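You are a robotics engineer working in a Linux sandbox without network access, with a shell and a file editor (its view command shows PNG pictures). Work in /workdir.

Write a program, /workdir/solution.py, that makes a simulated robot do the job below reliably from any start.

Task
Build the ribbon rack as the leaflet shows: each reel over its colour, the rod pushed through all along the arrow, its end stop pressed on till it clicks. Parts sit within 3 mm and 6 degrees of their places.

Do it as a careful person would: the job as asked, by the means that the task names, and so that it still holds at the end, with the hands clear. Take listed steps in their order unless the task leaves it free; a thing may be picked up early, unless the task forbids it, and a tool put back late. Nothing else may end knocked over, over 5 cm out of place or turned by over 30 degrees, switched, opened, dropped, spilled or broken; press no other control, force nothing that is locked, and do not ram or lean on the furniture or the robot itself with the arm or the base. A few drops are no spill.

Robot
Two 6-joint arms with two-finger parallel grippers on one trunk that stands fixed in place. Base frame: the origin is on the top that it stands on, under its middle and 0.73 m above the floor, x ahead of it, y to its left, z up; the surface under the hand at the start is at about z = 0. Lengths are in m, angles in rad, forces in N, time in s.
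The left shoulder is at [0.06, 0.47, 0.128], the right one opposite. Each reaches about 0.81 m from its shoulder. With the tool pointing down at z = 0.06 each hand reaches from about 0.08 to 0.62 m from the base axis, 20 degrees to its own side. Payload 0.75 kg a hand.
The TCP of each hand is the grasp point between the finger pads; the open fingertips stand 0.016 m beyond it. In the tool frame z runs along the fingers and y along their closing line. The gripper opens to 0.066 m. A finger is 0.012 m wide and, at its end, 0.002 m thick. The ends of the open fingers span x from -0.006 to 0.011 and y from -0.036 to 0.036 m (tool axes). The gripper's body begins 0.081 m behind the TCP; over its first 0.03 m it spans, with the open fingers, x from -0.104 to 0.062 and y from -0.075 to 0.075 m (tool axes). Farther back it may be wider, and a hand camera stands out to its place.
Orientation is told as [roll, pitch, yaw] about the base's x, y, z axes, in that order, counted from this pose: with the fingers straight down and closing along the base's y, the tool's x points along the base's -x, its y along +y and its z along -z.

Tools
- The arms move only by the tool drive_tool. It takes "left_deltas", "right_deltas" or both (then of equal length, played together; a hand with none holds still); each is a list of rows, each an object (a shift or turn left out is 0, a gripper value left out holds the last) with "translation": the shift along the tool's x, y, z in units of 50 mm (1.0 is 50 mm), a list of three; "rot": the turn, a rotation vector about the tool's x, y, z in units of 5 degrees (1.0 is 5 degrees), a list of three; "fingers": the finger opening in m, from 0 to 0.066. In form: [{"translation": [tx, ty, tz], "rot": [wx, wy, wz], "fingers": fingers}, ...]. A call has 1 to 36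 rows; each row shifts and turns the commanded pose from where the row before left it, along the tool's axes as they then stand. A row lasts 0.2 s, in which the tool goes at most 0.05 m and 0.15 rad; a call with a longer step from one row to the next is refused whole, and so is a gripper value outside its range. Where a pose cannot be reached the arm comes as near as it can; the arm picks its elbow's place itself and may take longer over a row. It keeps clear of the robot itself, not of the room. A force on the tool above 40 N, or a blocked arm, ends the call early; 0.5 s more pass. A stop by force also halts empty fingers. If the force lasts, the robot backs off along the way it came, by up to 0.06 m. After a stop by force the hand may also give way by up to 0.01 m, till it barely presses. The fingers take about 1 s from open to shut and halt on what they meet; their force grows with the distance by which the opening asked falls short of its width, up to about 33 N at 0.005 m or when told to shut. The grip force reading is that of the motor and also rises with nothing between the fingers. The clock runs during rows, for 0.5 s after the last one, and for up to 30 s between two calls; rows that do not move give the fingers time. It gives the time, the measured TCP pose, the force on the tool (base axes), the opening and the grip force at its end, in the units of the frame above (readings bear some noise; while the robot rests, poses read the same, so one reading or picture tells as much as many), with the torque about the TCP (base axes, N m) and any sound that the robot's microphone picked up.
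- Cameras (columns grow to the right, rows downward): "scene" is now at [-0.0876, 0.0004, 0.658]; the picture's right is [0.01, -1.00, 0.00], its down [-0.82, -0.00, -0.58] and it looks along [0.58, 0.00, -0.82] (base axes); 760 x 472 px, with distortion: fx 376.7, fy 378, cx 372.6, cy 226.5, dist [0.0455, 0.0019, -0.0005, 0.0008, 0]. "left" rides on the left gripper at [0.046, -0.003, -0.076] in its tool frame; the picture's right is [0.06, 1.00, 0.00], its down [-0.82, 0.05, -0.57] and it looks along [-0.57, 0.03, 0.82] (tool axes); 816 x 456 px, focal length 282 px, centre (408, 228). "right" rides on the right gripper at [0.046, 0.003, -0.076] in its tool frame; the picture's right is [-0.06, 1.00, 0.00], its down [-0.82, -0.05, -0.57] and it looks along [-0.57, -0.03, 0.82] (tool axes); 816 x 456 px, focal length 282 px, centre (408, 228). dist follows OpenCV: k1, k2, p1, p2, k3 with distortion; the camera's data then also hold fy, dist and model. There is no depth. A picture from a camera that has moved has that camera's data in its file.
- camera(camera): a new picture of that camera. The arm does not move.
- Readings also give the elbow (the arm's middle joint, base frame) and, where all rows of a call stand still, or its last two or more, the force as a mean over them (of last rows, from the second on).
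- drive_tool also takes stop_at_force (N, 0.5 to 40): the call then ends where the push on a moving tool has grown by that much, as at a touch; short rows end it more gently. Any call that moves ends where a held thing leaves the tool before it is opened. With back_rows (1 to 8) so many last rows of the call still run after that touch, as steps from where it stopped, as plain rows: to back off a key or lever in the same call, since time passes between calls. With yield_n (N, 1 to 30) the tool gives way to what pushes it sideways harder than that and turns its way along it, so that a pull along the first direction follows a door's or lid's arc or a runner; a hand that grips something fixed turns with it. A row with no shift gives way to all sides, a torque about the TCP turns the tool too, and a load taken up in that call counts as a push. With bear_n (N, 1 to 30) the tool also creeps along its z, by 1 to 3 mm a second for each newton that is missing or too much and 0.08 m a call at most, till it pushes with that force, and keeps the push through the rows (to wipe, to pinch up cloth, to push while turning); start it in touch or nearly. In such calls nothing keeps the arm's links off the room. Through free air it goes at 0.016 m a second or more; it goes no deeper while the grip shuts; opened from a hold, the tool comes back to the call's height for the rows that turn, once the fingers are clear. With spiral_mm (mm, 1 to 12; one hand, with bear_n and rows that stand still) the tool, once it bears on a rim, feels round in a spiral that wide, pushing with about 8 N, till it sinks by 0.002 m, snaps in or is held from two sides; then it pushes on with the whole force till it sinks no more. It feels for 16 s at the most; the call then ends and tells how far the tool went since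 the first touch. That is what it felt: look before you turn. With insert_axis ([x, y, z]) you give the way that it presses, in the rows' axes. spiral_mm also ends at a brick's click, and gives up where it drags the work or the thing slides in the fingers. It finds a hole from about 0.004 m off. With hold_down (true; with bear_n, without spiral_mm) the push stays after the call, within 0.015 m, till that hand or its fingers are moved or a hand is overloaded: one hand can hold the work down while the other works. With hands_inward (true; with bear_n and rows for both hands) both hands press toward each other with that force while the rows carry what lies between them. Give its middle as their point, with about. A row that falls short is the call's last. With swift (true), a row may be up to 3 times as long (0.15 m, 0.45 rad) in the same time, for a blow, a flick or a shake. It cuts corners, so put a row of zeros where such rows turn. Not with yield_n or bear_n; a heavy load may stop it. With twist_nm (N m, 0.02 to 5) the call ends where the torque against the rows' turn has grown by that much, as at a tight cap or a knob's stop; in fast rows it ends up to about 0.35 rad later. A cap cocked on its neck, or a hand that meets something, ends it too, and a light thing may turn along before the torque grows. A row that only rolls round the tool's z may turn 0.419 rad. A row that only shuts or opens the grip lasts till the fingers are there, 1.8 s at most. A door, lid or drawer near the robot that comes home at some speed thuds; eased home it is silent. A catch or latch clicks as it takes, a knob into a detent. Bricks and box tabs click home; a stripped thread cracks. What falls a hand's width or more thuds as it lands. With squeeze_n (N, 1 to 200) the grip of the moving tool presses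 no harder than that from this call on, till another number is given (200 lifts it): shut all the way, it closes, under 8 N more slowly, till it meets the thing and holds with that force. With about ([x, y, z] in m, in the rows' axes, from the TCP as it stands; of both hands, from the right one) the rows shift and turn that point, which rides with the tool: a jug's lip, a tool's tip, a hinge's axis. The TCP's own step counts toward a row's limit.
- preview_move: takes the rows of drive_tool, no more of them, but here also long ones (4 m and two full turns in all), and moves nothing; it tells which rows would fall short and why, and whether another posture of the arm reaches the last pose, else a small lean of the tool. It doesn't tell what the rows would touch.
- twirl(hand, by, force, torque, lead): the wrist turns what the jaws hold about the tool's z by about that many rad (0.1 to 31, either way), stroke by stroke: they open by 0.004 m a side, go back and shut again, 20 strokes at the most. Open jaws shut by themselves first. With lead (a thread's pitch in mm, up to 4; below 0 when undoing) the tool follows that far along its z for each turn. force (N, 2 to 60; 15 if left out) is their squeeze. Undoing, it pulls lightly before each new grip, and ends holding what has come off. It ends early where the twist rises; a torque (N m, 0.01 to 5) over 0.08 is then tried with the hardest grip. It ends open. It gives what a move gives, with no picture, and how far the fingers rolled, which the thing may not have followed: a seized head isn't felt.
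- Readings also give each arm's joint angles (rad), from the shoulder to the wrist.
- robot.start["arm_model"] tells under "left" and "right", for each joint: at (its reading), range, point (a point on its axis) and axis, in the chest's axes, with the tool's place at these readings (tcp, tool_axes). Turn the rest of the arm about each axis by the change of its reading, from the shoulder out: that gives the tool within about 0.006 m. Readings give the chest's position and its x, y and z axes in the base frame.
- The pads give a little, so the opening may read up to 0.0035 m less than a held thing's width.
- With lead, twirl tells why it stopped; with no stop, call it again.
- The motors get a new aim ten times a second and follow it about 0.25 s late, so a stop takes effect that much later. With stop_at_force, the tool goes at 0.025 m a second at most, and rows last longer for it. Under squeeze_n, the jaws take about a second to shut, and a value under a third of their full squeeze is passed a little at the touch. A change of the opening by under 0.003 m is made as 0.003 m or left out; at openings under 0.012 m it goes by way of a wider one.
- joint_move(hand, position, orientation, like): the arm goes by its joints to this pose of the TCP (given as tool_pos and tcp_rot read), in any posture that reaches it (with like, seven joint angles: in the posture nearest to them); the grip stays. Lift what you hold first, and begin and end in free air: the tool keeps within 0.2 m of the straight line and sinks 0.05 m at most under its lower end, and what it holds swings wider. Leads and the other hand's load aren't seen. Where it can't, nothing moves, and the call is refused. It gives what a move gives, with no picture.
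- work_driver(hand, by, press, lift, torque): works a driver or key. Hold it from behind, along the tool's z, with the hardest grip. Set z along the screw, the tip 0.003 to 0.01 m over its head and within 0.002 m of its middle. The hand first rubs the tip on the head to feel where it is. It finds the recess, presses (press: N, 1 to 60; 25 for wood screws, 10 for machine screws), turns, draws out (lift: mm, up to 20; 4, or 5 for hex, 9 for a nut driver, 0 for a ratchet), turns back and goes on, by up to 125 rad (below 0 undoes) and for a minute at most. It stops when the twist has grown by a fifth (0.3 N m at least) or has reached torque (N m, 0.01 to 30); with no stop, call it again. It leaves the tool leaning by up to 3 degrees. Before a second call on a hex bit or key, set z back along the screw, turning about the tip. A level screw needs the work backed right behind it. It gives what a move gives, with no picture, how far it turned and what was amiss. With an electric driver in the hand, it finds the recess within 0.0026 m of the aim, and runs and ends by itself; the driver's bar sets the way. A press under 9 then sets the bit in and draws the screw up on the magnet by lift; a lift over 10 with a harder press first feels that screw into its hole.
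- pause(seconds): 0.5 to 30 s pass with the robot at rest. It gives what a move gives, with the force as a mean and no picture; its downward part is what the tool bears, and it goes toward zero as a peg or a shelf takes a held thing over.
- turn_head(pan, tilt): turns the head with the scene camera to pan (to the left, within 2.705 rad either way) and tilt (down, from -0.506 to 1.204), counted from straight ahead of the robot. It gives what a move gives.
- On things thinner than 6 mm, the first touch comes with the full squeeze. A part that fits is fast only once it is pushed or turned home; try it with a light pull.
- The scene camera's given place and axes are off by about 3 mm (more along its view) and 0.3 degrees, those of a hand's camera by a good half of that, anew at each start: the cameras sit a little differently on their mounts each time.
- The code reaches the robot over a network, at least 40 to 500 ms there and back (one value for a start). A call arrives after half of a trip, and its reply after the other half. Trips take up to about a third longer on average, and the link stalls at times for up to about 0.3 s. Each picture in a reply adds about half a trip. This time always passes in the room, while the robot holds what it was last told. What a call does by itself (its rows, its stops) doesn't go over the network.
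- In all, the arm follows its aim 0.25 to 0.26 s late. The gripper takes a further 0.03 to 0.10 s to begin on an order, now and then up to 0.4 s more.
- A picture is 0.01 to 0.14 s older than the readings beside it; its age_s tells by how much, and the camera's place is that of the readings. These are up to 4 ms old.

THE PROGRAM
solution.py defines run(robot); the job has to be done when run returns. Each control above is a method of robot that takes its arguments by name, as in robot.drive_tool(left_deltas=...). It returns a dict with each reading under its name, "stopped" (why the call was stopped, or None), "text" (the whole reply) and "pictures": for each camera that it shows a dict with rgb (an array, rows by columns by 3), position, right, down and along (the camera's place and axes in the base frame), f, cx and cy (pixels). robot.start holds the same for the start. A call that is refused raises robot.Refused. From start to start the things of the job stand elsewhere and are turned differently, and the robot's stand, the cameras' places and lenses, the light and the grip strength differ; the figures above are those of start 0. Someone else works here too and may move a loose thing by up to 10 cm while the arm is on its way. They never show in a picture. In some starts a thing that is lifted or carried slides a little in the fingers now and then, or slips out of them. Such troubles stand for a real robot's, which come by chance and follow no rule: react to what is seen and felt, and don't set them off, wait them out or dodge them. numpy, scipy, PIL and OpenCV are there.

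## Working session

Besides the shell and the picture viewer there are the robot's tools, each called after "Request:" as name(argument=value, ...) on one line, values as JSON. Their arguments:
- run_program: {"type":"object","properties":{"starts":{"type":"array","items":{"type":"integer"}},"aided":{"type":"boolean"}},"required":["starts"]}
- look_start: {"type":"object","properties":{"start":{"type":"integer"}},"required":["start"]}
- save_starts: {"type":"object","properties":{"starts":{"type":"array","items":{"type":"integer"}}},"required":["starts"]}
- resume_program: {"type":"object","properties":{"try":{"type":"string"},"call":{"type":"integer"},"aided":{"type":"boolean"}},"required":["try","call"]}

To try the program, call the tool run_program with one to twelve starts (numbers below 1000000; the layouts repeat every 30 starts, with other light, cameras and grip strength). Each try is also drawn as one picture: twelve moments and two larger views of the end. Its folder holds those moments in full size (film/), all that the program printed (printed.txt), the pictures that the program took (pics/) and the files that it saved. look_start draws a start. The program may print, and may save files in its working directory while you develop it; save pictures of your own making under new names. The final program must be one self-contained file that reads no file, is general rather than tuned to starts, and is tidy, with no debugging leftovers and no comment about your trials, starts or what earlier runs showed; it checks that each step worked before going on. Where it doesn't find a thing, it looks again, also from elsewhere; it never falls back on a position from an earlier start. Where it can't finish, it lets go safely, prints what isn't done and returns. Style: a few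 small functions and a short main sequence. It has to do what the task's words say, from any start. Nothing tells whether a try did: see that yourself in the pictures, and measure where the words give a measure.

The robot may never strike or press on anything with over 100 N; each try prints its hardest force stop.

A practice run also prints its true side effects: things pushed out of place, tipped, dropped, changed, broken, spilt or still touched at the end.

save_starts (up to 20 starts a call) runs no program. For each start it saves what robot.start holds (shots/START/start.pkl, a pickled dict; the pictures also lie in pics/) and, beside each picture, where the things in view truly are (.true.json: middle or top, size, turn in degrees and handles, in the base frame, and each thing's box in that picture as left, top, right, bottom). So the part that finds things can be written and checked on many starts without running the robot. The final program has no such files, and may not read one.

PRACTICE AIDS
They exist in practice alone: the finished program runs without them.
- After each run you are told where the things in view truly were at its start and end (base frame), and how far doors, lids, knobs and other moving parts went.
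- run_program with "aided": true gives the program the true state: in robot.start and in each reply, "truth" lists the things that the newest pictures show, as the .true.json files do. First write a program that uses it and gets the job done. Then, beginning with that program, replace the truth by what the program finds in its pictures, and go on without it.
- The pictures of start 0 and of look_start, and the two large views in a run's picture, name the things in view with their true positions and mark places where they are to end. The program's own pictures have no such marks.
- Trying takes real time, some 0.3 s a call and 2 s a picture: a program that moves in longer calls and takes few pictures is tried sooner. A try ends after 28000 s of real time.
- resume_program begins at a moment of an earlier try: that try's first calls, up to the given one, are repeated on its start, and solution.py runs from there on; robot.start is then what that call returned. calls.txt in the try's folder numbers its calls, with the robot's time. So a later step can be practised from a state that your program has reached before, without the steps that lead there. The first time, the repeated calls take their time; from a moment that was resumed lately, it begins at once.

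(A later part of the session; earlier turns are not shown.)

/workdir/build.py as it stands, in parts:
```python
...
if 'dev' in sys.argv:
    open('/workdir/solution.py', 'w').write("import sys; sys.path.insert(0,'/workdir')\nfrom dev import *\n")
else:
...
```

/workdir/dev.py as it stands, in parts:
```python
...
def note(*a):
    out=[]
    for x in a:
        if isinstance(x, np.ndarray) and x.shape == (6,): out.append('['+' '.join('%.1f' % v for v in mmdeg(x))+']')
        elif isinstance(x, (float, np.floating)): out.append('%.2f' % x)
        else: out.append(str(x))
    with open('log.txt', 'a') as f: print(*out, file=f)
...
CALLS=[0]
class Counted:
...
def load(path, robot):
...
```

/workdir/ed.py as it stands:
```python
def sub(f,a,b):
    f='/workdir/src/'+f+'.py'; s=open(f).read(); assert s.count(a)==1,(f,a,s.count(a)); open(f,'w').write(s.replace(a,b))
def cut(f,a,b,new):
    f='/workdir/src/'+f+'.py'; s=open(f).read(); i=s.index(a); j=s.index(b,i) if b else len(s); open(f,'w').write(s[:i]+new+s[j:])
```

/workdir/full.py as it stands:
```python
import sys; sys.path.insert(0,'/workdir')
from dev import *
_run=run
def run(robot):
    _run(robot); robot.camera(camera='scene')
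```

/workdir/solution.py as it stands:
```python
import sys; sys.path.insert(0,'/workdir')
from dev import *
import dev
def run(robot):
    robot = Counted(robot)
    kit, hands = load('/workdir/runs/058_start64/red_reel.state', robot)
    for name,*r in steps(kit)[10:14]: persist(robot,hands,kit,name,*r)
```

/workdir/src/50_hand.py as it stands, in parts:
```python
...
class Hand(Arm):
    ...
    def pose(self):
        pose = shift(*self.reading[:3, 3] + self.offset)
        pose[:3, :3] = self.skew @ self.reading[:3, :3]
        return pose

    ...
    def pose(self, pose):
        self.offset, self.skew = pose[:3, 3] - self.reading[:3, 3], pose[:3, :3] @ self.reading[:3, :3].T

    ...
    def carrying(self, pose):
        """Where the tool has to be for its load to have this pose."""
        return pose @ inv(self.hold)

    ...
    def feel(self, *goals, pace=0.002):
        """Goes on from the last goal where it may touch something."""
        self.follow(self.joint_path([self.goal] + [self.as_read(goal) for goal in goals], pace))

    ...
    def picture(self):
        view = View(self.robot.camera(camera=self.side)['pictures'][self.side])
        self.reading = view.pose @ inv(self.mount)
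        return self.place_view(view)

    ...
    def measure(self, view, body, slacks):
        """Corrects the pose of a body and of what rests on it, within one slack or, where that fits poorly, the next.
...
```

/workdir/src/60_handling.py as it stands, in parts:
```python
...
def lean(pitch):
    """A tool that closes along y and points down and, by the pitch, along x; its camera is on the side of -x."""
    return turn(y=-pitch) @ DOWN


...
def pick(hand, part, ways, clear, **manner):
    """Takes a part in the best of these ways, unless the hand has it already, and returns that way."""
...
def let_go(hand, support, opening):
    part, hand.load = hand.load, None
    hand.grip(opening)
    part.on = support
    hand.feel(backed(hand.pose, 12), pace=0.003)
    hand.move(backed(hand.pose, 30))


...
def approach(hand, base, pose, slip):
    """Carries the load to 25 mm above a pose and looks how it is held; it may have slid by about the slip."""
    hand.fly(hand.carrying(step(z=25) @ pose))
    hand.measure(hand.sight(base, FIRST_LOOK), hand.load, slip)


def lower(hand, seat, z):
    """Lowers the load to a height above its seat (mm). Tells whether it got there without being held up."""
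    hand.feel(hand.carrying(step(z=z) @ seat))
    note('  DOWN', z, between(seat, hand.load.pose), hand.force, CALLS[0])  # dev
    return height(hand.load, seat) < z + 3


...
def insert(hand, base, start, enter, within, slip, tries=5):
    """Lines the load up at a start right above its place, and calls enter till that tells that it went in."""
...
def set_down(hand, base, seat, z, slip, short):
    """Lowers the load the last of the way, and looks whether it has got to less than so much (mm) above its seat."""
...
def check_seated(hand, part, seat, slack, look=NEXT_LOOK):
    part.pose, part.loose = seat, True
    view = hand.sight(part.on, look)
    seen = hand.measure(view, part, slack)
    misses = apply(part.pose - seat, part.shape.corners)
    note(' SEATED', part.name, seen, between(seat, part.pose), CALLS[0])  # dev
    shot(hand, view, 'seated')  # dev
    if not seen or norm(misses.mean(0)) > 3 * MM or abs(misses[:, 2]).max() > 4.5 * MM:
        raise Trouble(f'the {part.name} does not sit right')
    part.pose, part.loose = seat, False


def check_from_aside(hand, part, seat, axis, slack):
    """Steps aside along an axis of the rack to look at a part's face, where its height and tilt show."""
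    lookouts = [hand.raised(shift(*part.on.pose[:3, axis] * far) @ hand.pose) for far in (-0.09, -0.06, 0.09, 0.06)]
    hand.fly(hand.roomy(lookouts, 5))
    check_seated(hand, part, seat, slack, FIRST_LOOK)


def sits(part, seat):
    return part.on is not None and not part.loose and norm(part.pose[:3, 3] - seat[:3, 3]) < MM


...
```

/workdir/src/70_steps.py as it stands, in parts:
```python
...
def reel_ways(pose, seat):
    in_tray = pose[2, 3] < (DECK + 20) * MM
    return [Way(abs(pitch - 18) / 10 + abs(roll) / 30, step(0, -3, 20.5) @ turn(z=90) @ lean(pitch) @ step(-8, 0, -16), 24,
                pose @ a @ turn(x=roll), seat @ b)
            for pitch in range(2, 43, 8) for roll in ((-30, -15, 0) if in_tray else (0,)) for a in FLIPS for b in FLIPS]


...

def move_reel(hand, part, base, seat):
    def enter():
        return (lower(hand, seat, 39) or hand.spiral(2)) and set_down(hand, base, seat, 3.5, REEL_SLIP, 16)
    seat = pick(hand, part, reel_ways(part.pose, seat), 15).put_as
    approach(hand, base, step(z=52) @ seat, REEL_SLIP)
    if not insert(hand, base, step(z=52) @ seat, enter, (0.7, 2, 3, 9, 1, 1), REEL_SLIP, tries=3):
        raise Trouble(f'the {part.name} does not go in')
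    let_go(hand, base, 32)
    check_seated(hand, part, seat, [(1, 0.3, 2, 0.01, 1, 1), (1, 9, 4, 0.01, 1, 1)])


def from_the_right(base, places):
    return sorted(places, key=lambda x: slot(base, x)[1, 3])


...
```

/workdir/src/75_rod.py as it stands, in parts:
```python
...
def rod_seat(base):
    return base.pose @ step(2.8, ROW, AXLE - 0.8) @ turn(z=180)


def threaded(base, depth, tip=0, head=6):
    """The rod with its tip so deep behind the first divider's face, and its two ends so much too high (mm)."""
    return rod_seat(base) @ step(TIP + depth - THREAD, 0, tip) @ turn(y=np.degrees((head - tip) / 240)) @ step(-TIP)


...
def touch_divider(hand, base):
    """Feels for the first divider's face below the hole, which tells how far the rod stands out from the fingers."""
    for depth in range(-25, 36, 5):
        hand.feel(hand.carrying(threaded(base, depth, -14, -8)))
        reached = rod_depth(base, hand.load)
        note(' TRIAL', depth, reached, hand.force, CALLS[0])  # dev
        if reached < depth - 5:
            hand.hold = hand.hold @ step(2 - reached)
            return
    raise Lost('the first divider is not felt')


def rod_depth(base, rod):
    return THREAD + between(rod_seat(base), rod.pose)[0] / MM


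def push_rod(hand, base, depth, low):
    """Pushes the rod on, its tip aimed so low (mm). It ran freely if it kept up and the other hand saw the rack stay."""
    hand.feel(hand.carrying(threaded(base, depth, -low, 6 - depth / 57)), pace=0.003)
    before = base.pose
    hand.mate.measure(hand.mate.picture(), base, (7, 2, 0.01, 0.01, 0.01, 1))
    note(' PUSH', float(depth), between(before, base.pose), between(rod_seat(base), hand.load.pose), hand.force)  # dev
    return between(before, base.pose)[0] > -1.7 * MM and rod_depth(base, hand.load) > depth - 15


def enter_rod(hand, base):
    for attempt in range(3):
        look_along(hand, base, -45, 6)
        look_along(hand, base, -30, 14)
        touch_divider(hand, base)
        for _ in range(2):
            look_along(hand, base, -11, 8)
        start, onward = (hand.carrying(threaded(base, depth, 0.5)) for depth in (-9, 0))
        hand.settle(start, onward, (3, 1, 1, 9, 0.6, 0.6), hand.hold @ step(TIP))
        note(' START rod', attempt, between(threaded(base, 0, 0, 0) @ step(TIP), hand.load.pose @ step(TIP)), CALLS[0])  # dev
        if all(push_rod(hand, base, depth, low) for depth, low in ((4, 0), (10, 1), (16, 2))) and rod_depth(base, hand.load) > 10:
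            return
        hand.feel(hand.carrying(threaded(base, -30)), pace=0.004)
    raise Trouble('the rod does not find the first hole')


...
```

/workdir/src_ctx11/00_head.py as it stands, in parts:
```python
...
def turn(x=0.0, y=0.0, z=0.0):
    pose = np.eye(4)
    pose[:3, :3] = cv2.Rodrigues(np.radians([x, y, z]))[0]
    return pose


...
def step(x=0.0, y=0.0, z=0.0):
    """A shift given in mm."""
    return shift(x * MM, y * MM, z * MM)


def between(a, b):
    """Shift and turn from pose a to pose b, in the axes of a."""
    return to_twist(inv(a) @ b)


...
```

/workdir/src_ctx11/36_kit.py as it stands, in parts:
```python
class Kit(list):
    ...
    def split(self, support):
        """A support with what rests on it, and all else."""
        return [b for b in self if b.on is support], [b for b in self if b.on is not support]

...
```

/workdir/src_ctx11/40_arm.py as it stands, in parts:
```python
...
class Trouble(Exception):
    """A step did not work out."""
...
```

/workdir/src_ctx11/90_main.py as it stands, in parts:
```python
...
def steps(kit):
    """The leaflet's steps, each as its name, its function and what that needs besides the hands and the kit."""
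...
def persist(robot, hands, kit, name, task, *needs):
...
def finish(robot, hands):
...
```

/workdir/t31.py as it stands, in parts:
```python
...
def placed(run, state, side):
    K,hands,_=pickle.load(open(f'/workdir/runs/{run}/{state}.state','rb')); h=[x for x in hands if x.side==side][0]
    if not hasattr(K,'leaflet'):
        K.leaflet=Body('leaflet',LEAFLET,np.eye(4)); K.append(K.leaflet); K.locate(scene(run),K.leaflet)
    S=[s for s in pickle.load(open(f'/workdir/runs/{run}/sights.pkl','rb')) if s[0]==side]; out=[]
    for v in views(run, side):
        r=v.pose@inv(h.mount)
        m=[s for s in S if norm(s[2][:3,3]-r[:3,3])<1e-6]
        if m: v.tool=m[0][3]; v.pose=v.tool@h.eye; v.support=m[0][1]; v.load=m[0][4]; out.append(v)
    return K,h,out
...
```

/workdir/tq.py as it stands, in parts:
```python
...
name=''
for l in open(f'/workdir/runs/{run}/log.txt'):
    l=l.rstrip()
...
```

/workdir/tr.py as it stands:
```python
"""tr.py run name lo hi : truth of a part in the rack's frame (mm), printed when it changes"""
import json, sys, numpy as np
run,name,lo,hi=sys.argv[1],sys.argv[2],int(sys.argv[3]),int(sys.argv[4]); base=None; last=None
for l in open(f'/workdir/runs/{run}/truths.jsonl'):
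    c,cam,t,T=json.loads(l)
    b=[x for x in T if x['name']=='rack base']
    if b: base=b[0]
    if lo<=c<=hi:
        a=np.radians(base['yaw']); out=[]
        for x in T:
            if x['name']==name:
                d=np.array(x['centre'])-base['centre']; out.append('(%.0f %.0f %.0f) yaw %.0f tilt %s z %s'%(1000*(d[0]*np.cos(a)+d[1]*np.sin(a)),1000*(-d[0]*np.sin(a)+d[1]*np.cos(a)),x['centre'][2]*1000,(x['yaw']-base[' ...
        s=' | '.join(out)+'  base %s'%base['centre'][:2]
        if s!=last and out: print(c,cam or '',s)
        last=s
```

```bash
cd /workdir; cat > res.py <<'E'
"""res.py run:state:i:j ... -> solution.py that resumes whichever state fits the start's time"""
import sys, re
T=[]
for a in sys.argv[1:]:
    run,state,i,j=a.split(':')
    l=[x for x in open(f'/workdir/runs/{run}/log.txt') if x.startswith('SAVED '+state.replace('_',' ')+' after')][0].split()
    T.append((float(l[-1]),f'/workdir/runs/{run}/{state}.state',int(i),int(j))); print(run,state,'call',l[-3])
open('/workdir/solution.py','w').write(f'''import sys; sys.path.insert(0,'/workdir')
from dev import *
def run(robot):
    _, path, i, j = min({T!r}, key=lambda t: abs(t[0]-robot.start['time']))
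    robot = Counted(robot)
    kit, hands = load(path, robot)
    for name,*r in steps(kit)[i:j]: persist(robot,hands,kit,name,*r)
    finish(robot, hands); robot.camera(camera='scene')
''')
E
python3 res.py 058_start64:red_reel:10:14 058_start67:threading_the_rod:11:13 058_start66:end_stop:13:14 058_start68:blue_reel:7:8
```

```text
058_start64 red_reel call 613
058_start67 threading_the_rod call 573
058_start66 end_stop call 701
058_start68 blue_reel call 367
```

Request:
resume_program(try="058_start64", call=613, aided=true)

```text
start 64: the program ran to its end; ended at 1801 s after 326 calls; force stops 0; side effects: none; picture: runs/059_start64/film.png
truly, at the start (base frame, m): rack base middle [0.398, -0.056, 0.021], turned -75.0 degrees; divider middle [0.241, 0.324, 0.037], turned -113.0 degrees; divider middle [0.224, 0.284, 0.037], turned -113.0 degrees; divider middle [0.206, 0.244, 0.037], turned -113.0 degrees; divider middle [0.189, 0.203, 0.037], turned -113.0 degrees; divider middle [0.171, 0.163, 0.037], turned -113.0 degrees; divider middle [0.154, 0.122, 0.037], turned -113.0 degrees; red ribbon reel middle [0.438, 0.229, 0.034], turned 1.0 degrees; yellow ribbon reel middle [0.435, 0.394, 0.034], turned 1.0 degrees; green ribbon reel middle [0.438, 0.174, 0.034], turned 1.0 degrees; blue ribbon reel middle [0.437, 0.284, 0.034], turned 1.0 degrees; purple ribbon reel middle [0.436, 0.339, 0.034], turned 1.0 degrees; reel rod middle [0.231, -0.362, 0.025], turned -15.0 degrees; guide bar middle [0.505, -0.412, 0.005], turned -98.0 degrees; brass inch scale middle [0.223, -0.114, 0.019], turned -66.0 degrees; black end stop middle [0.28, -0.373, 0.016], turned 165.0 degrees
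truly, at the end (base frame, m): rack base middle [0.397, -0.058, 0.021], turned -74.0 degrees; divider middle [0.387, 0.043, 0.041], turned -74.0 degrees; divider middle [0.398, 0.005, 0.041], turned 106.0 degrees; divider middle [0.409, -0.033, 0.041], turned -74.0 degrees; divider middle [0.42, -0.072, 0.041], turned -74.0 degrees; divider middle [0.43, -0.11, 0.041], turned -74.0 degrees; divider middle [0.441, -0.148, 0.041], turned -74.0 degrees; red ribbon reel middle [0.392, 0.025, 0.053], turned -164.0 degrees; yellow ribbon reel middle [0.402, -0.014, 0.053], turned -164.0 degrees; green ribbon reel middle [0.414, -0.052, 0.053], turned -165.0 degrees; blue ribbon reel middle [0.425, -0.09, 0.053], turned -165.0 degrees; purple ribbon reel middle [0.436, -0.129, 0.053], turned -165.0 degrees; reel rod middle [0.415, -0.055, 0.056], turned -164.0 degrees; guide bar middle [0.505, -0.412, 0.005], turned -98.0 degrees; brass inch scale middle [0.223, -0.114, 0.019], turned -66.0 degrees; black end stop middle [0.381, 0.062, 0.056], turned -164.0 degrees
red reel: the red reel does not go in
```

Request:
resume_program(try="058_start67", call=573, aided=true)

```text
start 67: the program ran to its end; ended at 1262 s after 120 calls; force stops 0; side effects: none; picture: runs/060_start67/film.png
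truly, at the start (base frame, m): rack base middle [0.394, -0.045, 0.021], turned -79.0 degrees; divider middle [0.21, 0.313, 0.037], turned -81.0 degrees; divider middle [0.217, 0.27, 0.037], turned -81.0 degrees; divider middle [0.224, 0.226, 0.037], turned -81.0 degrees; divider middle [0.231, 0.183, 0.037], turned -81.0 degrees; divider middle [0.238, 0.139, 0.037], turned -81.0 degrees; divider middle [0.244, 0.096, 0.037], turned -81.0 degrees; red ribbon reel middle [0.397, 0.236, 0.034], turned -15.0 degrees; yellow ribbon reel middle [0.439, 0.395, 0.034], turned -15.0 degrees; green ribbon reel middle [0.383, 0.182, 0.034], turned -15.0 degrees; blue ribbon reel middle [0.411, 0.289, 0.034], turned -15.0 degrees; purple ribbon reel middle [0.425, 0.342, 0.034], turned -15.0 degrees; reel rod middle [0.211, -0.332, 0.025], turned -7.0 degrees; guide bar middle [0.439, -0.282, 0.005], turned -9.0 degrees; brass inch scale middle [0.199, -0.081, 0.019], turned -126.0 degrees; black end stop middle [0.262, -0.337, 0.016], turned 173.0 degrees
truly, at the end (base frame, m): rack base middle [0.395, -0.044, 0.021], turned -79.0 degrees; divider middle [0.394, 0.057, 0.041], turned 101.0 degrees; divider middle [0.402, 0.019, 0.041], turned 101.0 degrees; divider middle [0.409, -0.021, 0.041], turned 101.0 degrees; divider middle [0.417, -0.06, 0.041], turned 101.0 degrees; divider middle [0.425, -0.099, 0.041], turned 101.0 degrees; divider middle [0.432, -0.138, 0.041], turned -79.0 degrees; red ribbon reel middle [0.398, 0.039, 0.053], turned -170.0 degrees; yellow ribbon reel middle [0.405, 0.0, 0.053], turned -170.0 degrees; green ribbon reel middle [0.413, -0.039, 0.053], turned -170.0 degrees; blue ribbon reel middle [0.421, -0.078, 0.053], turned 11.0 degrees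; purple ribbon reel middle [0.429, -0.117, 0.053], turned 11.0 degrees; reel rod middle [0.413, -0.042, 0.056], turned -169.0 degrees; guide bar middle [0.439, -0.282, 0.005], turned -9.0 degrees; brass inch scale middle [0.199, -0.081, 0.019], turned -126.0 degrees; black end stop middle [0.262, -0.337, 0.016], turned 173.0 degrees
```

```bash
cd /workdir; sed -i "s/^name=''/name=sys.argv[2] if len(sys.argv)>2 else ''/" tq.py; head -c 0 /dev/null; python3 - <<'E'
import re
s=open('/workdir/dev.py').read()
if 'LOADED' not in s:
    pass
E
python3 tq.py 059_start64 red rod | cut -c1-170; python3 tq.py 060_start67 rod | cut -c1-170 | head -50
```

```text
SAVED red reel after call 613 time 1174.20
 WAY left 13.60 2.40 5.93 24 [-46.0, 21.0, 109.0, 61.0, 34.0, -94.0] [-68.0, 50.0, 57.0, 44.0, 73.0, -97.0] 
 START red reel 0 [0.5 -1.1 0.5 -0.1 -0.1 -0.1] 639    T(-77 17 106) yaw 6 tilt 89
  DOWN 39 [3.4 -0.3 46.8 1.2 -0.4 -0.4] [ 2.1 -9.2 11.6] 640    T(-75 17 100) yaw -69 tilt 90
  SPIRAL [ 0.7 -0.5 -0.1] None 
 START red reel 1 [-0.1 -0.5 -1.1 -0.1 -0.0 -0.0] 651    T(-78 17 104) yaw 26 tilt 89
  DOWN 39 [2.4 -0.6 46.9 0.6 -0.4 -0.1] [-2.7  1.9  7.8] 652    T(-76 18 100) yaw -29 tilt 89
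  SPIRAL [ 0.8 -1.8 -0.2] None 
 START red reel 2 [0.8 0.5 1.2 0.1 -0.2 -0.0] 663    T(-77 19 106) yaw 56 tilt 89
  DOWN 39 [2.5 -0.3 47.1 0.7 -0.6 -0.3] [-3.   7.5  6.5] 664    T(-76 18 100) yaw 48 tilt 90
  SPIRAL [ 0.7 -1.5  0.1] None 
TROUBLE red reel the red reel does not go in 
SAVED red reel trouble1 after call 667 time 1313.80
 START red reel 0 [0.5 -0.5 0.3 -0.1 0.1 0.1] 683    T(-78 16 107) yaw 60 tilt 89
  DOWN 39 [3.1 -1.0 45.8 0.5 -0.4 -0.3] [ 0.7 -5.5  8.8] 684    T(-76 15 100) yaw 63 tilt 89
  SPIRAL [-0.2  0.5 -0.6] None 
 START red reel 1 [-0.5 0.1 -1.4 0.0 0.2 0.0] 693    T(-79 16 105) yaw 67 tilt 89
  DOWN 39 [2.0 -0.9 46.1 0.7 -0.6 -0.3] [ 0.3 -4.6 10. ] 694    T(-76 15 100) yaw 75 tilt 89
  SPIRAL [ 0.3 -0.8 -0.3] None 
 START red reel 2 [-0.2 -0.5 0.6 0.1 -0.1 0.1] 705    T(-79 15 107) yaw 76 tilt 89
  DOWN 39 [0.3 -0.5 39.5 0.0 0.1 -0.2] [ 1.  -0.6  2.8] 706    T(-78 15 94) yaw 72 tilt 89
  DOWN 3.50 [0.5 -0.9 5.0 0.0 0.1 -0.2] [-0.2 -0.7  4. ] 707    T(-79 15 59) yaw 72 tilt 89
  THEN [0.5 -1.6 6.8 0.5 0.6 0.3] 708    T(-79 15 59) yaw 72 tilt 89
 SEATED red reel True [-0.2 0.0 -0.3 -0.0 -0.3 -0.6] 712    T(-79 18 51) yaw -90 tilt 90
SAVED threading the rod after call 712 time 1437.20
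 WAY right 10.55 5.45 0.00 9.80 [-5.0, 19.0, 126.0, 25.0, 75.0, -89.0] [12.0, 35.0, 79.0, 18.0, 68.0, -100.0] 
 ALONG [-47.4 9.8 -3.9 0.5 0.6 0.5] [279.1   9.2  53.2] 735    T(284 7 54) yaw 89 tilt 91
 ALONG [-31.2 1.4 -14.1 -0.1 1.6 0.0] [263.   16.6  45.4] 737    T(266 15 46) yaw 88 tilt 91
 TRIAL -25 -25.79 [-10.1  -1.1  -0.8] 738    T(262 17 45) yaw 88 tilt 91
 TRIAL -20 -20.63 [ 4.8  0.6 -3. ] 739    T(256 16 44) yaw 88 tilt 91
 TRIAL -15 -15.78 [ 6.3  0.4 -3.9] 740    T(252 15 44) yaw 88 tilt 91
 TRIAL -10 -11.46 [11.6  1.5 -2.7] 741    T(247 16 45) yaw 88 tilt 91
 TRIAL -5 -6.05 [10.1  2.3 -3.1] 742    T(242 16 45) yaw 88 tilt 91
 TRIAL 0 -1.34 [11.   2.6 -2.3] 743    T(237 16 45) yaw 88 tilt 91
 TRIAL 5 3.73 [10.2  2.1 -3.2] 744    T(232 16 45) yaw 88 tilt 91
 TRIAL 10 6.28 [12.8  1.5 -2.9] 745    T(230 17 45) yaw 88 tilt 91
 TRIAL 15 6.61 [14.2  0.3 -2.2] 746    T(230 17 45) yaw 88 tilt 91
 ALONG [-11.0 0.4 -7.4 -0.1 0.9 0.3] [242.8  18.2  50.5] 748    T(242 16 51) yaw 88 tilt 91
 ALONG [-11.5 0.6 -7.8 0.1 1.2 0.4] [243.2  18.3  50.9] 750    T(243 16 51) yaw 88 tilt 92
 START rod 0 [-9.3 -0.1 0.9 0.3 1.2 0.1] 754    T(241 16 60) yaw 87 tilt 91
 PUSH 4.00 [-1.9 -0.2 0.0 -0.0 -0.0 -0.0] [-227.4 0.6 3.9 -0.0 1.3 0.2] [13.7  3.4 -2.8] 
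 ALONG [-44.4 1.7 -7.8 0.5 1.2 0.1] [276.2  16.4  50.7] 759    T(275 14 51) yaw 87 tilt 92
 ALONG [-28.4 -0.3 -14.1 -0.1 1.8 -0.2] [260.2  17.9  45.8] 761    T(260 16 46) yaw 87 tilt 92
 TRIAL -25 -25.22 [-7.6 -2.   0.2] 762    T(257 16 45) yaw 88 tilt 92
 TRIAL -20 -19.16 [8.7 0.6 0.1] 763    T(251 16 45) yaw 88 tilt 91
 TRIAL -15 -14.99 [11.9  2.1 -3.4] 764    T(247 17 45) yaw 88 tilt 91
 TRIAL -10 -9.76 [ 7.6  0.7 -2.9] 765    T(242 16 45) yaw 88 tilt 91
 TRIAL -5 -5.54 [11.6  2.8 -3. ] 766    T(238 16 46) yaw 88 tilt 91
 TRIAL 0 -1.13 [12.8  2.  -2.3] 767    T(234 16 46) yaw 88 tilt 91
 TRIAL 5 2.39 [10.5  1.8 -3. ] 768    T(229 16 46) yaw 88 tilt 92
 TRIAL 10 2.81 [13.6  0.  -1.6] 769    T(229 16 46) yaw 88 tilt 92
 ALONG [-14.8 0.6 -7.5 -0.2 1.6 0.6] [246.6  18.6  51.8] 771    T(246 16 52) yaw 87 tilt 92
 ALONG [-12.2 0.0 -6.5 -0.2 1.8 0.4] [244.   18.9  53.2] 773    T(242 16 53) yaw 87 tilt 92
 START rod 1 [-8.9 -0.6 1.3 0.0 1.1 -0.1] 779    T(239 17 60) yaw 88 tilt 91
 PUSH 4.00 [0.3 -0.2 0.0 -0.0 -0.0 0.1] [-223.0 0.8 5.1 -0.2 1.1 -0.0] [12.9  2.7 -2.6] 
 PUSH 10.00 [0.1 -0.1 0.0 -0.0 -0.0 -0.0] [-218.9 0.3 4.2 -0.3 1.8 -0.0] [ 2.4  0.4 -1.7] 
 PUSH 16.00 [-0.1 0.0 0.0 -0.0 -0.0 -0.0] [-213.2 -0.0 4.3 -0.3 1.8 -0.1] [ 4.4  0.4 -2.2] 
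 PUSH 33.84 [0.1 -0.0 0.0 -0.0 -0.0 0.0] [-196.5 0.5 -1.7 0.3 2.3 -0.1] [-11.3  -3.5  -0.4] 
 PUSH 51.84 [-0.1 0.1 0.0 -0.0 -0.0 -0.0] [-177.3 -1.3 0.1 0.0 2.5 0.2] [-9.8 -3.9 -0.3] 
 PUSH 69.84 [-0.0 -0.0 0.0 -0.0 -0.0 0.0] [-159.9 -0.5 -0.3 0.0 2.5 0.1] [-10.1  -4.5  -0.1] 
 PUSH 87.84 [-0.0 0.1 0.0 -0.0 -0.0 -0.0] [-142.4 -2.1 0.2 -0.6 2.3 0.3] [-6.  -3.8  0.2] 
 PUSH 105.84 [-0.1 0.0 0.0 -0.0 -0.0 0.0] [-125.6 -1.4 -0.7 -0.4 2.1 0.1] [-9.8 -6.1  0.9] 
 PUSH 123.84 [0.8 -0.1 0.0 -0.0 -0.0 0.1] [-105.5 -1.3 -0.8 -0.3 2.2 -0.2] [-9.2 -6.6 -0.2] 
 PUSH 135.00 [-0.7 -0.0 -0.0 -0.0 -0.0 0.0] [-101.2 -2.8 -0.8 -0.3 2.2 0.1] [-11.1 -10.1   1.2] 
SAVED pushing the rod home after call 803 time 1586.10
 WAY right 16.00 0.00 0.00 21.60 [14.0, 37.0, 81.0, 33.0, 67.0, -106.0] [26.0, 38.0, 78.0, 34.0, 62.0, -95.0] 
 PUSH 148.25 [0.3 -0.5 -0.0 0.0 0.0 -0.1] [-83.6 -1.0 -0.6 0.3 1.9 -0.2] [ 7.5  0.9 -3.4] 
 PUSH 166.25 [0.0 0.1 0.0 0.0 0.0 0.0] [-65.1 -1.1 -0.7 0.1 2.1 -0.4] [-5.7 -3.4 -3.3] 
 PUSH 184.25 [0.1 -0.0 -0.0 0.0 0.0 -0.0] [-46.7 -1.4 -1.6 0.3 2.1 -0.3] [-7.5 -5.4  1. ] 
 PUSH 202.25 [-0.2 0.3 0.0 0.0 0.0 -0.0] [-31.7 -1.4 -2.3 0.2 2.1 -0.3] [-10.3  -6.4  -0.4] 
 PUSH 220.25 [0.4 0.0 0.0 0.0 0.0 0.0] [-10.5 -0.8 -3.0 0.5 1.9 -0.2] [-9.5 -6.6 -0.4] 
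 PUSH 225.25 [-0.2 0.0 0.0 0.0 -0.0 -0.0] [-5.7 -1.0 -2.4 0.5 1.8 -0.3] [-9.1 -7.1  0.4] 
 PUSH 230.25 [0.1 -0.0 0.0 0.0 -0.0 0.0] [-2.1 -1.1 -2.3 0.4 1.8 -0.2] [-8.5 -6.1  0.1] 
 PUSH 235.25 [0.1 0.1 0.0 0.0 -0.0 0.0] [4.2 -0.8 -2.3 0.4 1.8 -0.4] [-9.7 -5.8  0.2] 
 PUSH 240.25 [0.0 -0.1 0.0 0.0 -0.0 -0.0] [6.0 -1.6 -2.3 0.3 1.8 -0.2] [-12.2  -9.3   0.4] 
 PUSH 245.25 [0.0 -0.0 0.0 0.0 -0.0 0.0] [6.5 -1.9 -2.3 0.2 1.9 -0.1] [-11.6 -10.2   2.4] 
 PUSH 250.25 [-0.1 0.0 0.0 0.0 -0.0 0.0] [7.1 -2.8 -2.2 0.1 2.0 -0.1] [-11.3 -12.    3.4] 
 PUSH 251.00 [-0.1 0.1 0.0 0.0 -0.0 0.0] [7.3 -3.1 -2.0 0.0 2.0 -0.0] [-14.8 -14.5   4.7] 
SAVED threading the rod after call 573 time 1086.10
 WAY right 8.86 5.45 0.00 9.80 [3.0, 19.0, 127.0, 25.0, 75.0, -89.0] [13.0, 31.0, 86.0, 18.0, 64.0, -96.0] 
 ALONG [-42.7 7.8 -10.8 -0.4 2.1 0.5] [274.4  11.3  49.8] 598    T(277 9 50) yaw 87 tilt 92
 ALONG [-29.7 4.0 -13.7 -0.2 0.5 0.4] [261.5  14.8  43.3] 600    T(262 13 45) yaw 88 tilt 91
 TRIAL -25 -24.68 [-8. -2. -1.] 601    T(257 14 45) yaw 87 tilt 92
 TRIAL -20 -20.39 [-9.  -2.1 -1.3] 602    T(254 15 46) yaw 87 tilt 92
 TRIAL -15 -14.63 [-8.7 -3.  -0.5] 603    T(247 14 46) yaw 87 tilt 92
 TRIAL -10 -10.29 [-7.8 -3.   0.6] 604    T(243 15 47) yaw 87 tilt 92
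 TRIAL -5 -5.01 [-7.3 -1.9  0.2] 605    T(238 14 46) yaw 87 tilt 92
 TRIAL 0 -0.49 [-6.4 -2.2  0.9] 606    T(233 14 46) yaw 87 tilt 92
 TRIAL 5 3.13 [-6.2 -2.1  0.9] 607    T(230 14 47) yaw 87 tilt 92
 TRIAL 10 3.82 [-4.6 -3.5  1.4] 608    T(229 15 47) yaw 87 tilt 92
 ALONG [-12.1 0.2 -5.6 -0.9 0.9 -0.1] [243.8  17.5  52.3] 610    T(245 15 55) yaw 87 tilt 92
 ALONG [-11.0 3.1 -6.3 -0.2 0.9 -0.1] [242.8  14.7  51.5] 612    T(244 13 54) yaw 87 tilt 92
 START rod 0 [-9.6 0.1 0.4 0.1 1.1 -0.1] 616    T(243 16 61) yaw 86 tilt 93
 PUSH 4.00 [0.0 0.6 0.0 0.0 -0.0 -0.1] [-225.1 0.8 3.4 0.0 1.4 0.1] [-6.5 -3.1  0.8] 
 PUSH 10.00 [-0.1 0.1 0.0 0.0 -0.0 -0.0] [-220.0 0.9 3.8 0.0 1.4 0.1] [-6.8 -2.6  0.4] 
 PUSH 16.00 [-0.0 -0.1 0.0 0.0 -0.0 0.0] [-212.4 0.0 3.2 -0.3 1.9 0.1] [-9.7 -3.5 -1.1] 
 PUSH 34.60 [0.0 0.1 0.0 0.0 -0.0 -0.0] [-195.3 0.8 1.2 -0.4 2.4 -0.1] [-8.  -3.1  0.2] 
 PUSH 52.60 [-0.1 0.1 0.0 0.0 -0.0 0.1] [-178.6 -0.0 2.0 -0.4 2.5 -0.2] [-8.8 -3.9  0.5] 
 PUSH 70.60 [0.1 0.1 0.0 0.0 -0.0 -0.0] [-158.8 0.3 1.8 -0.4 2.6 -0.1] [-7.7 -5.1  0.1] 
 PUSH 88.60 [-0.1 -0.1 0.0 0.0 -0.0 0.0] [-141.9 -0.1 0.9 -0.4 2.6 -0.1] [-8.6 -5.7  0.6] 
 PUSH 106.60 [0.0 -0.0 0.0 0.0 -0.0 -0.0] [-125.9 -0.3 0.4 -0.5 2.6 0.1] [-7.4 -5.6 -0.9] 
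 PUSH 124.60 [0.0 0.0 0.0 0.0 -0.0 0.0] [-107.0 -0.9 0.6 -0.6 2.5 -0.1] [-9.4 -6.1 -1.1] 
 PUSH 135.00 [0.2 -0.1 0.0 0.0 -0.0 0.0] [-98.6 -1.1 0.3 -0.6 2.6 0.0] [-8.5 -6.7 -1.3] 
SAVED pushing the rod home after call 640 time 1190.20
 WAY right 16.00 0.00 0.00 21.60 [15.0, 33.0, 87.0, 34.0, 62.0, -102.0] [28.0, 36.0, 82.0, 34.0, 58.0, -90.0] 
 PUSH 145.06 [-0.5 0.3 0.0 0.0 -0.0 -0.1] [-86.6 1.2 -2.1 0.2 1.9 0.1] [-8.8 -2.4 -0.8] 
 PUSH 163.06 [-0.0 0.1 0.0 0.0 -0.0 0.0] [-66.3 0.3 -1.3 0.1 1.9 0.1] [-7.1 -3.4  1. ] 
 PUSH 181.06 [0.4 0.1 0.0 0.0 -0.0 -0.1] [-48.8 1.4 -1.4 0.4 1.8 -0.1] [-7.9 -5.   0.4] 
 PUSH 199.06 [0.1 -0.0 0.0 0.0 -0.0 -0.0] [-34.1 0.3 -1.1 0.0 1.9 0.2] [-8.8 -5.4  0.7] 
 PUSH 217.06 [-0.0 -0.0 0.0 0.0 -0.0 -0.0] [-16.7 -0.5 -2.3 -0.0 2.1 0.2] [-8.5 -6.4  2.3] 
 PUSH 222.06 [-0.1 0.1 0.0 0.0 -0.0 -0.0] [-9.9 0.3 -3.0 -0.0 2.1 0.2] [-8.2 -5.3  0.7] 
 PUSH 227.06 [-0.2 0.2 0.0 0.0 -0.0 0.0] [-5.2 0.0 -2.9 -0.1 2.1 -0.0] [-9.1 -6.5  0.7] 
 PUSH 232.06 [0.1 -0.0 0.0 0.0 -0.0 0.0] [0.3 -0.1 -2.6 -0.0 2.0 -0.0] [-7.8 -7.4  1.2] 
 PUSH 237.06 [-0.1 -0.0 0.0 0.0 -0.0 -0.0] [4.9 -0.1 -2.6 0.1 2.0 -0.1] [-7.9 -7.4  0.6] 
 PUSH 242.06 [0.1 -0.1 0.0 0.0 -0.0 0.0] [6.0 -0.7 -2.9 -0.1 2.1 0.1] [-9.  -9.7  2.7] 
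 PUSH 247.06 [-0.3 0.3 0.0 0.0 -0.0 0.1] [7.3 -1.1 -3.2 -0.3 2.4 0.2] [-12.9 -13.2   4.2] 
 PUSH 251.00 [-0.6 0.8 0.0 0.0 -0.0 0.3] [7.6 -2.5 -3.3 -0.5 2.6 0.0] [-14.  -16.2   5.7] 
```

```bash
cd /workdir; python3 tr.py 058_start64 'yellow ribbon reel' 600 640; sed -n 350,372p runs/058_start67/log.txt | grep -v "back\|forth" | cut -c1-150; python3 mont.py runs/058_start67/d*_lost.jpg -o v/a.png -c 1
```

```text
600  (-41 17 115) yaw -87 tilt 89 z [0.074, 0.155]  base [0.397, -0.058]
601  (-37 19 105) yaw -88 tilt 89 z [0.065, 0.146]  base [0.397, -0.058]
602  (-41 15 115) yaw -87 tilt 89 z [0.075, 0.155]  base [0.397, -0.058]
603  (-38 17 101) yaw -89 tilt 90 z [0.061, 0.141]  base [0.397, -0.058]
604  (-42 16 118) yaw -86 tilt 88 z [0.077, 0.158]  base [0.397, -0.058]
605  (-39 16 106) yaw -87 tilt 89 z [0.066, 0.146]  base [0.397, -0.058]
606  (-41 15 112) yaw -87 tilt 89 z [0.072, 0.153]  base [0.397, -0.058]
607  (-38 18 104) yaw -88 tilt 89 z [0.064, 0.145]  base [0.397, -0.058]
608  (-37 19 56) yaw -89 tilt 89 z [0.016, 0.096]  base [0.397, -0.058]
610  (-38 18 52) yaw -90 tilt 90 z [0.012, 0.092]  base [0.397, -0.058]
  sight left base 0.79 499 [0.5 -0.9 -0.2 0.2 0.3 0.1]
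  measure left purple reel 0.85 99 [0.8 -0.2 0.5 -0.0 0.2 0.2]
 SEATED purple reel True [0.8 -0.2 0.5 -0.0 0.2 0.2] 344
  [d034_seated call 344]
 WAY right 13.60 2.40 5.93 24 [68.0, 49.0, 58.0, -43.0, 55.0, 77.0] [55.0, 27.0, 95.0, -52.0, 36.0, 81.0]
  sight right base 0.71 504 [1.8 2.5 -3.5 -1.1 0.3 -0.7]
  sight right base 0.63 521 [1.2 0.2 -0.2 -0.1 -0.3 -0.2]
  measure right purple reel 0.80 96 [0.7 -0.9 0.2 -0.0 0.1 0.2]
  [d035_pick call 353]
   settle 0 [-6.1 -1.1 -4.8 -0.2 -0.7 0.6]
   settle 1 [-2.2 -0.1 -2.7 -0.0 -0.0 0.3]
  at part [-0.7 -0.5 0.9 0.0 0.1 0.3]
  hold 23.20 [0.0 0.5 -0.8 -0.0 0.0 -0.0]
  sight right base 0.92 16 [-0.8 0.7 -1.4 0.3 0.1 -0.5]
  [d036_lost call 364]
TROUBLE purple reel the base is not where it was
SAVED purple reel trouble1 after call 364 time 719.80
  FLY right 2.69 -1.03 -1.03 -1.03 -8.52 0.39 -20.81 -8.13 -2.83 -14.24 -5.89 4.69
   find base 1151 0.88 0.67 0.88 0.88
```

View /workdir/v/a.png

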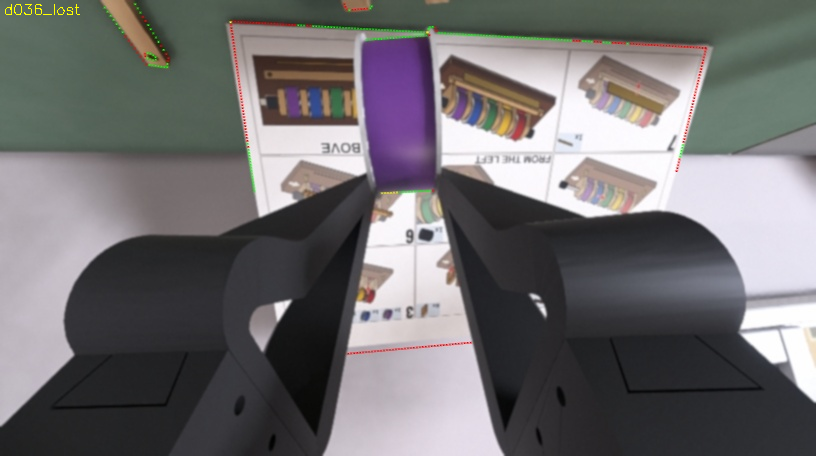

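```bash
cd /workdir; cat > e1.py <<'E'
from ed import *
cut('70_steps', "def move_reel(", "def from_the_right", '''def move_reel(hand, part, base, seat):
    def tried(aim):
        def enter():
            return lower(hand, aim, 39) and set_down(hand, base, aim, 3.5, REEL_SLIP, 16)
        return insert(hand, base, step(z=52) @ aim, enter, (0.7, 2, 3, 9, 1, 1), REEL_SLIP, tries=1)
    seat = pick(hand, part, reel_ways(part.pose, seat), 15).put_as
    approach(hand, base, seat @ step(0, -25, 46), REEL_SLIP)
    if not any(tried(seat @ step(x)) for x in (0, -1.8, 1.8, -3.5, 3.5)):
        raise Trouble(f'the {part.name} does not go in')
    let_go(hand, base, 32)
    check_seated(hand, part, seat, [(1, 0.3, 2, 0.01, 1, 1), (1, 9, 4, 0.01, 1, 1)])


''')
sub('70_steps', "Way(abs(pitch - 18) / 10 + abs(roll) / 30, step(0, -3, 20.5) @ turn(z=90) @ lean(pitch) @ step(-8, 0, -16), 24,\n                pose @ a @ turn(x=roll), seat @ b)",
 "Way(max(abs(pitch - 18) / 10, (pitch - 23) / 3) + abs(roll) / 30,\n                step(0, -3, 20.5) @ turn(z=90) @ lean(pitch) @ step(-8, 0, -16), 24, pose @ a @ turn(x=roll), seat @ b)")
sub('60_handling', "    part.pose, part.loose = seat, False\n", "    part.loose = False\n")
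sub('60_handling', "    check_seated(hand, part, seat, slack, FIRST_LOOK)\n", "    check_seated(hand, part, seat, slack, FIRST_LOOK)\n    part.pose = seat\n")
sub('60_handling', "norm(part.pose[:3, 3] - seat[:3, 3]) < MM", "norm(part.pose[:3, 3] - seat[:3, 3]) < 4 * MM")
cut('75_rod', "def push_rod(", "def enter_rod(", '''def rack_shift(watcher, base):
    """How far (mm) the rack has been pushed along since this hand last saw it."""
    before = base.pose
    watcher.measure(watcher.picture(), base, (7, 2, 0.01, 0.01, 0.01, 1))
    return -between(before, base.pose)[0] / MM


def push_rod(hand, base, depth, low):
    """Pushes the rod on, its tip aimed so low (mm). It ran freely if it kept up and the other hand saw the rack stay."""
    hand.feel(hand.carrying(threaded(base, depth, -low, 6 - depth / 57)), pace=0.003)
    pushed = rack_shift(hand.mate, base)
    note(' PUSH', float(depth), pushed, between(rod_seat(base), hand.load.pose), hand.force, CALLS[0])  # dev
    return pushed < 1.7 and rod_depth(base, hand.load) > depth - 15


''')
sub('75_rod', '''        reached = rod_depth(base, hand.load)
        note(' TRIAL', depth, reached, hand.force, CALLS[0])  # dev
        if reached < depth - 5:
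            hand.hold = hand.hold @ step(2 - reached)
''', '''        note(' TRIAL', depth, rod_depth(base, hand.load), hand.force, CALLS[0])  # dev
        if rod_depth(base, hand.load) < depth - 4.5:
            rack_shift(hand.mate, base)
            hand.hold = hand.hold @ step(2 - rod_depth(base, hand.load))
''')
sub('75_rod', "range(-25, 36, 5)", "range(-24, 36, 4)")
E
python3 e1.py; cat dry.py | head -40; python3 dry.py 4 7 12 14 2>&1 | tail -30
```

```text
from dev import *
import dev, os
from t12 import truth
OUT=[]
dev.note=lambda *a: OUT.append(a)
dev.keep=dev.shot=dev.save=lambda *a,**k: None
dev.SAG=dev.SAG*0; dev.PLAY=dev.PLAY*0
Arm.play_out=dev._play
class Fake:
    class Refused(Exception): pass
    def __init__(s, start): s.start=start; s.r={k:v for k,v in start.items()}; s.r['stopped']=None; s.r['text']=''; s.hands={}; s.worst={}; s.rows=0; s.info={}
    def put(s, side, P):
        s.r[side+'_tool_pos']=P[:3,3].tolist(); s.r[side+'_tcp_rot']=Rotation.from_matrix(P[:3,:3]@DOWN[:3,:3].T).as_euler('xyz').tolist()
    def joint_move(s, hand, position, orientation, like=None): s.put(hand, shift(*position)@DOWN); return dict(s.r)
    def preview_move(s, **k): return {'text':''}
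    def low(s,k,v,info=''):
        if v<s.worst.get(k,99): s.worst[k]=v; s.info[(id(s.worst),k)]=info
    def drive_tool(s, **k):
        s.r['heard']='click' if len(k)>1 else None
        for side in ('left','right'):
            h=s.hands[side]; P=tool_of(s.r,side)
            for row in k.get(side+'_deltas',[]):
                s.rows+=1
                if 'fingers' in row:
                    if row['fingers']>0: s.r[side+'_gripper_width']=row['fingers']
                    else: s.r[side+'_gripper_width']=(WIDTH[0]-1)*MM
                if 'rot' in row:
                    assert norm(row['translation'])<=1 and norm(row['rot'])*5<=8.59, row
                    P=P@from_twist(np.r_[np.array(row['translation'])*.05, np.array(row['rot'])*5])
                    pts=apply(P,HAND_BULK); s.low('room',h.room(P),'%s q%s z%.0f'%(side[0],h.inverse(P).round().astype(int).tolist(),P[2,3]/MM)); s.low('self',h.clearance(apply(P,HAND_CORNERS))); s.low('elbow',95-h.sign*(h.elbow(P)-h.shoulder)[1]/MM,side[0])
                    if h.load: pts=np.vstack([pts,apply(P,np.linspace(0,apply(h.hold,h.load.shape.corners[::5]),8).reshape(-1,3))])
                    s.low('free',h.world.free_space(pts)/MM)
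                    body=apply(P,HAND_BULK[HAND_BULK[:,2]<0])
                    d,n=min((b.distance(body),b.name) for b in h.world if b is not h.world.leaflet and b is not h.load and norm(b.pose[:3,3]-P[:3,3])<.25 or b is h.world.base); s.low('body',d/MM,'%s %s lean%.0f z%.0f'%(side[0],n,np.degrees(np.arccos(min(-P[2,2],1))),P[2,3]/MM))
                    m=apply(tool_of(s.r,h.mate.side),HAND_BULK); s.low('mate',norm(m[:,None]-apply(P,HAND_BULK),axis=2).min()/MM)
            s.put(side,P)
        return dict(s.r)
WIDTH=[0]
_grasp=dev.grasp
def grasp(hand,part,way,*a,**k): WIDTH[0]=way.width; _grasp(hand,part,way,*a,**k)
4 threading the rod TROUBLE the first divider is not felt
4 leaf 0.53 -0.06 -91 wall -0.66 0.55 rows 3282 |  | fly 0 31s
7 threading the rod TROUBLE the first divider is not felt
7 leaf 0.52 -0.03 -88 wall -0.66 0.55 rows 3073 |  | fly 0 25s
12 threading the rod TROUBLE the first divider is not felt
12 leaf 0.51 -0.10 -92 wall -0.66 0.55 rows 3243 | threa:room=3(r q[49, 17, 69, 10, 120, 68] z263),body=11(r scale lean47 z37),mate=36() end:free=12() | fly 0 29s
14 threading the rod TROUBLE the first divider is not felt
14 leaf 0.42 -0.12 -91 wall -0.64 0.55 rows 4164 | threa:mate=30() end:free=-2() | fly 1 32s
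```

```bash
cd /workdir; sed -i 's/^WIDTH=\[0\]$/dev.touch_divider=lambda hand,base: hand.feel(hand.carrying(threaded(base,5,-14,-8)))\nWIDTH=[0]/' dry.py; python3 dry.py 9 10 11 13 2>&1 | tail; cp full.py solution.py
```

```text
9 leaf 0.52 -0.03 -91 wall -0.65 0.55 rows 3472 |  | fly 0 28s
10 leaf 0.48 0.00 -90 wall -0.61 0.61 rows 2791 |  | fly 1 26s
11 leaf 0.51 -0.09 -89 wall -0.66 0.55 rows 3648 |  | fly 0 27s
13 leaf 0.51 0.02 -96 wall -0.61 0.60 rows 3940 | div:self=1() | fly 0 29s
```

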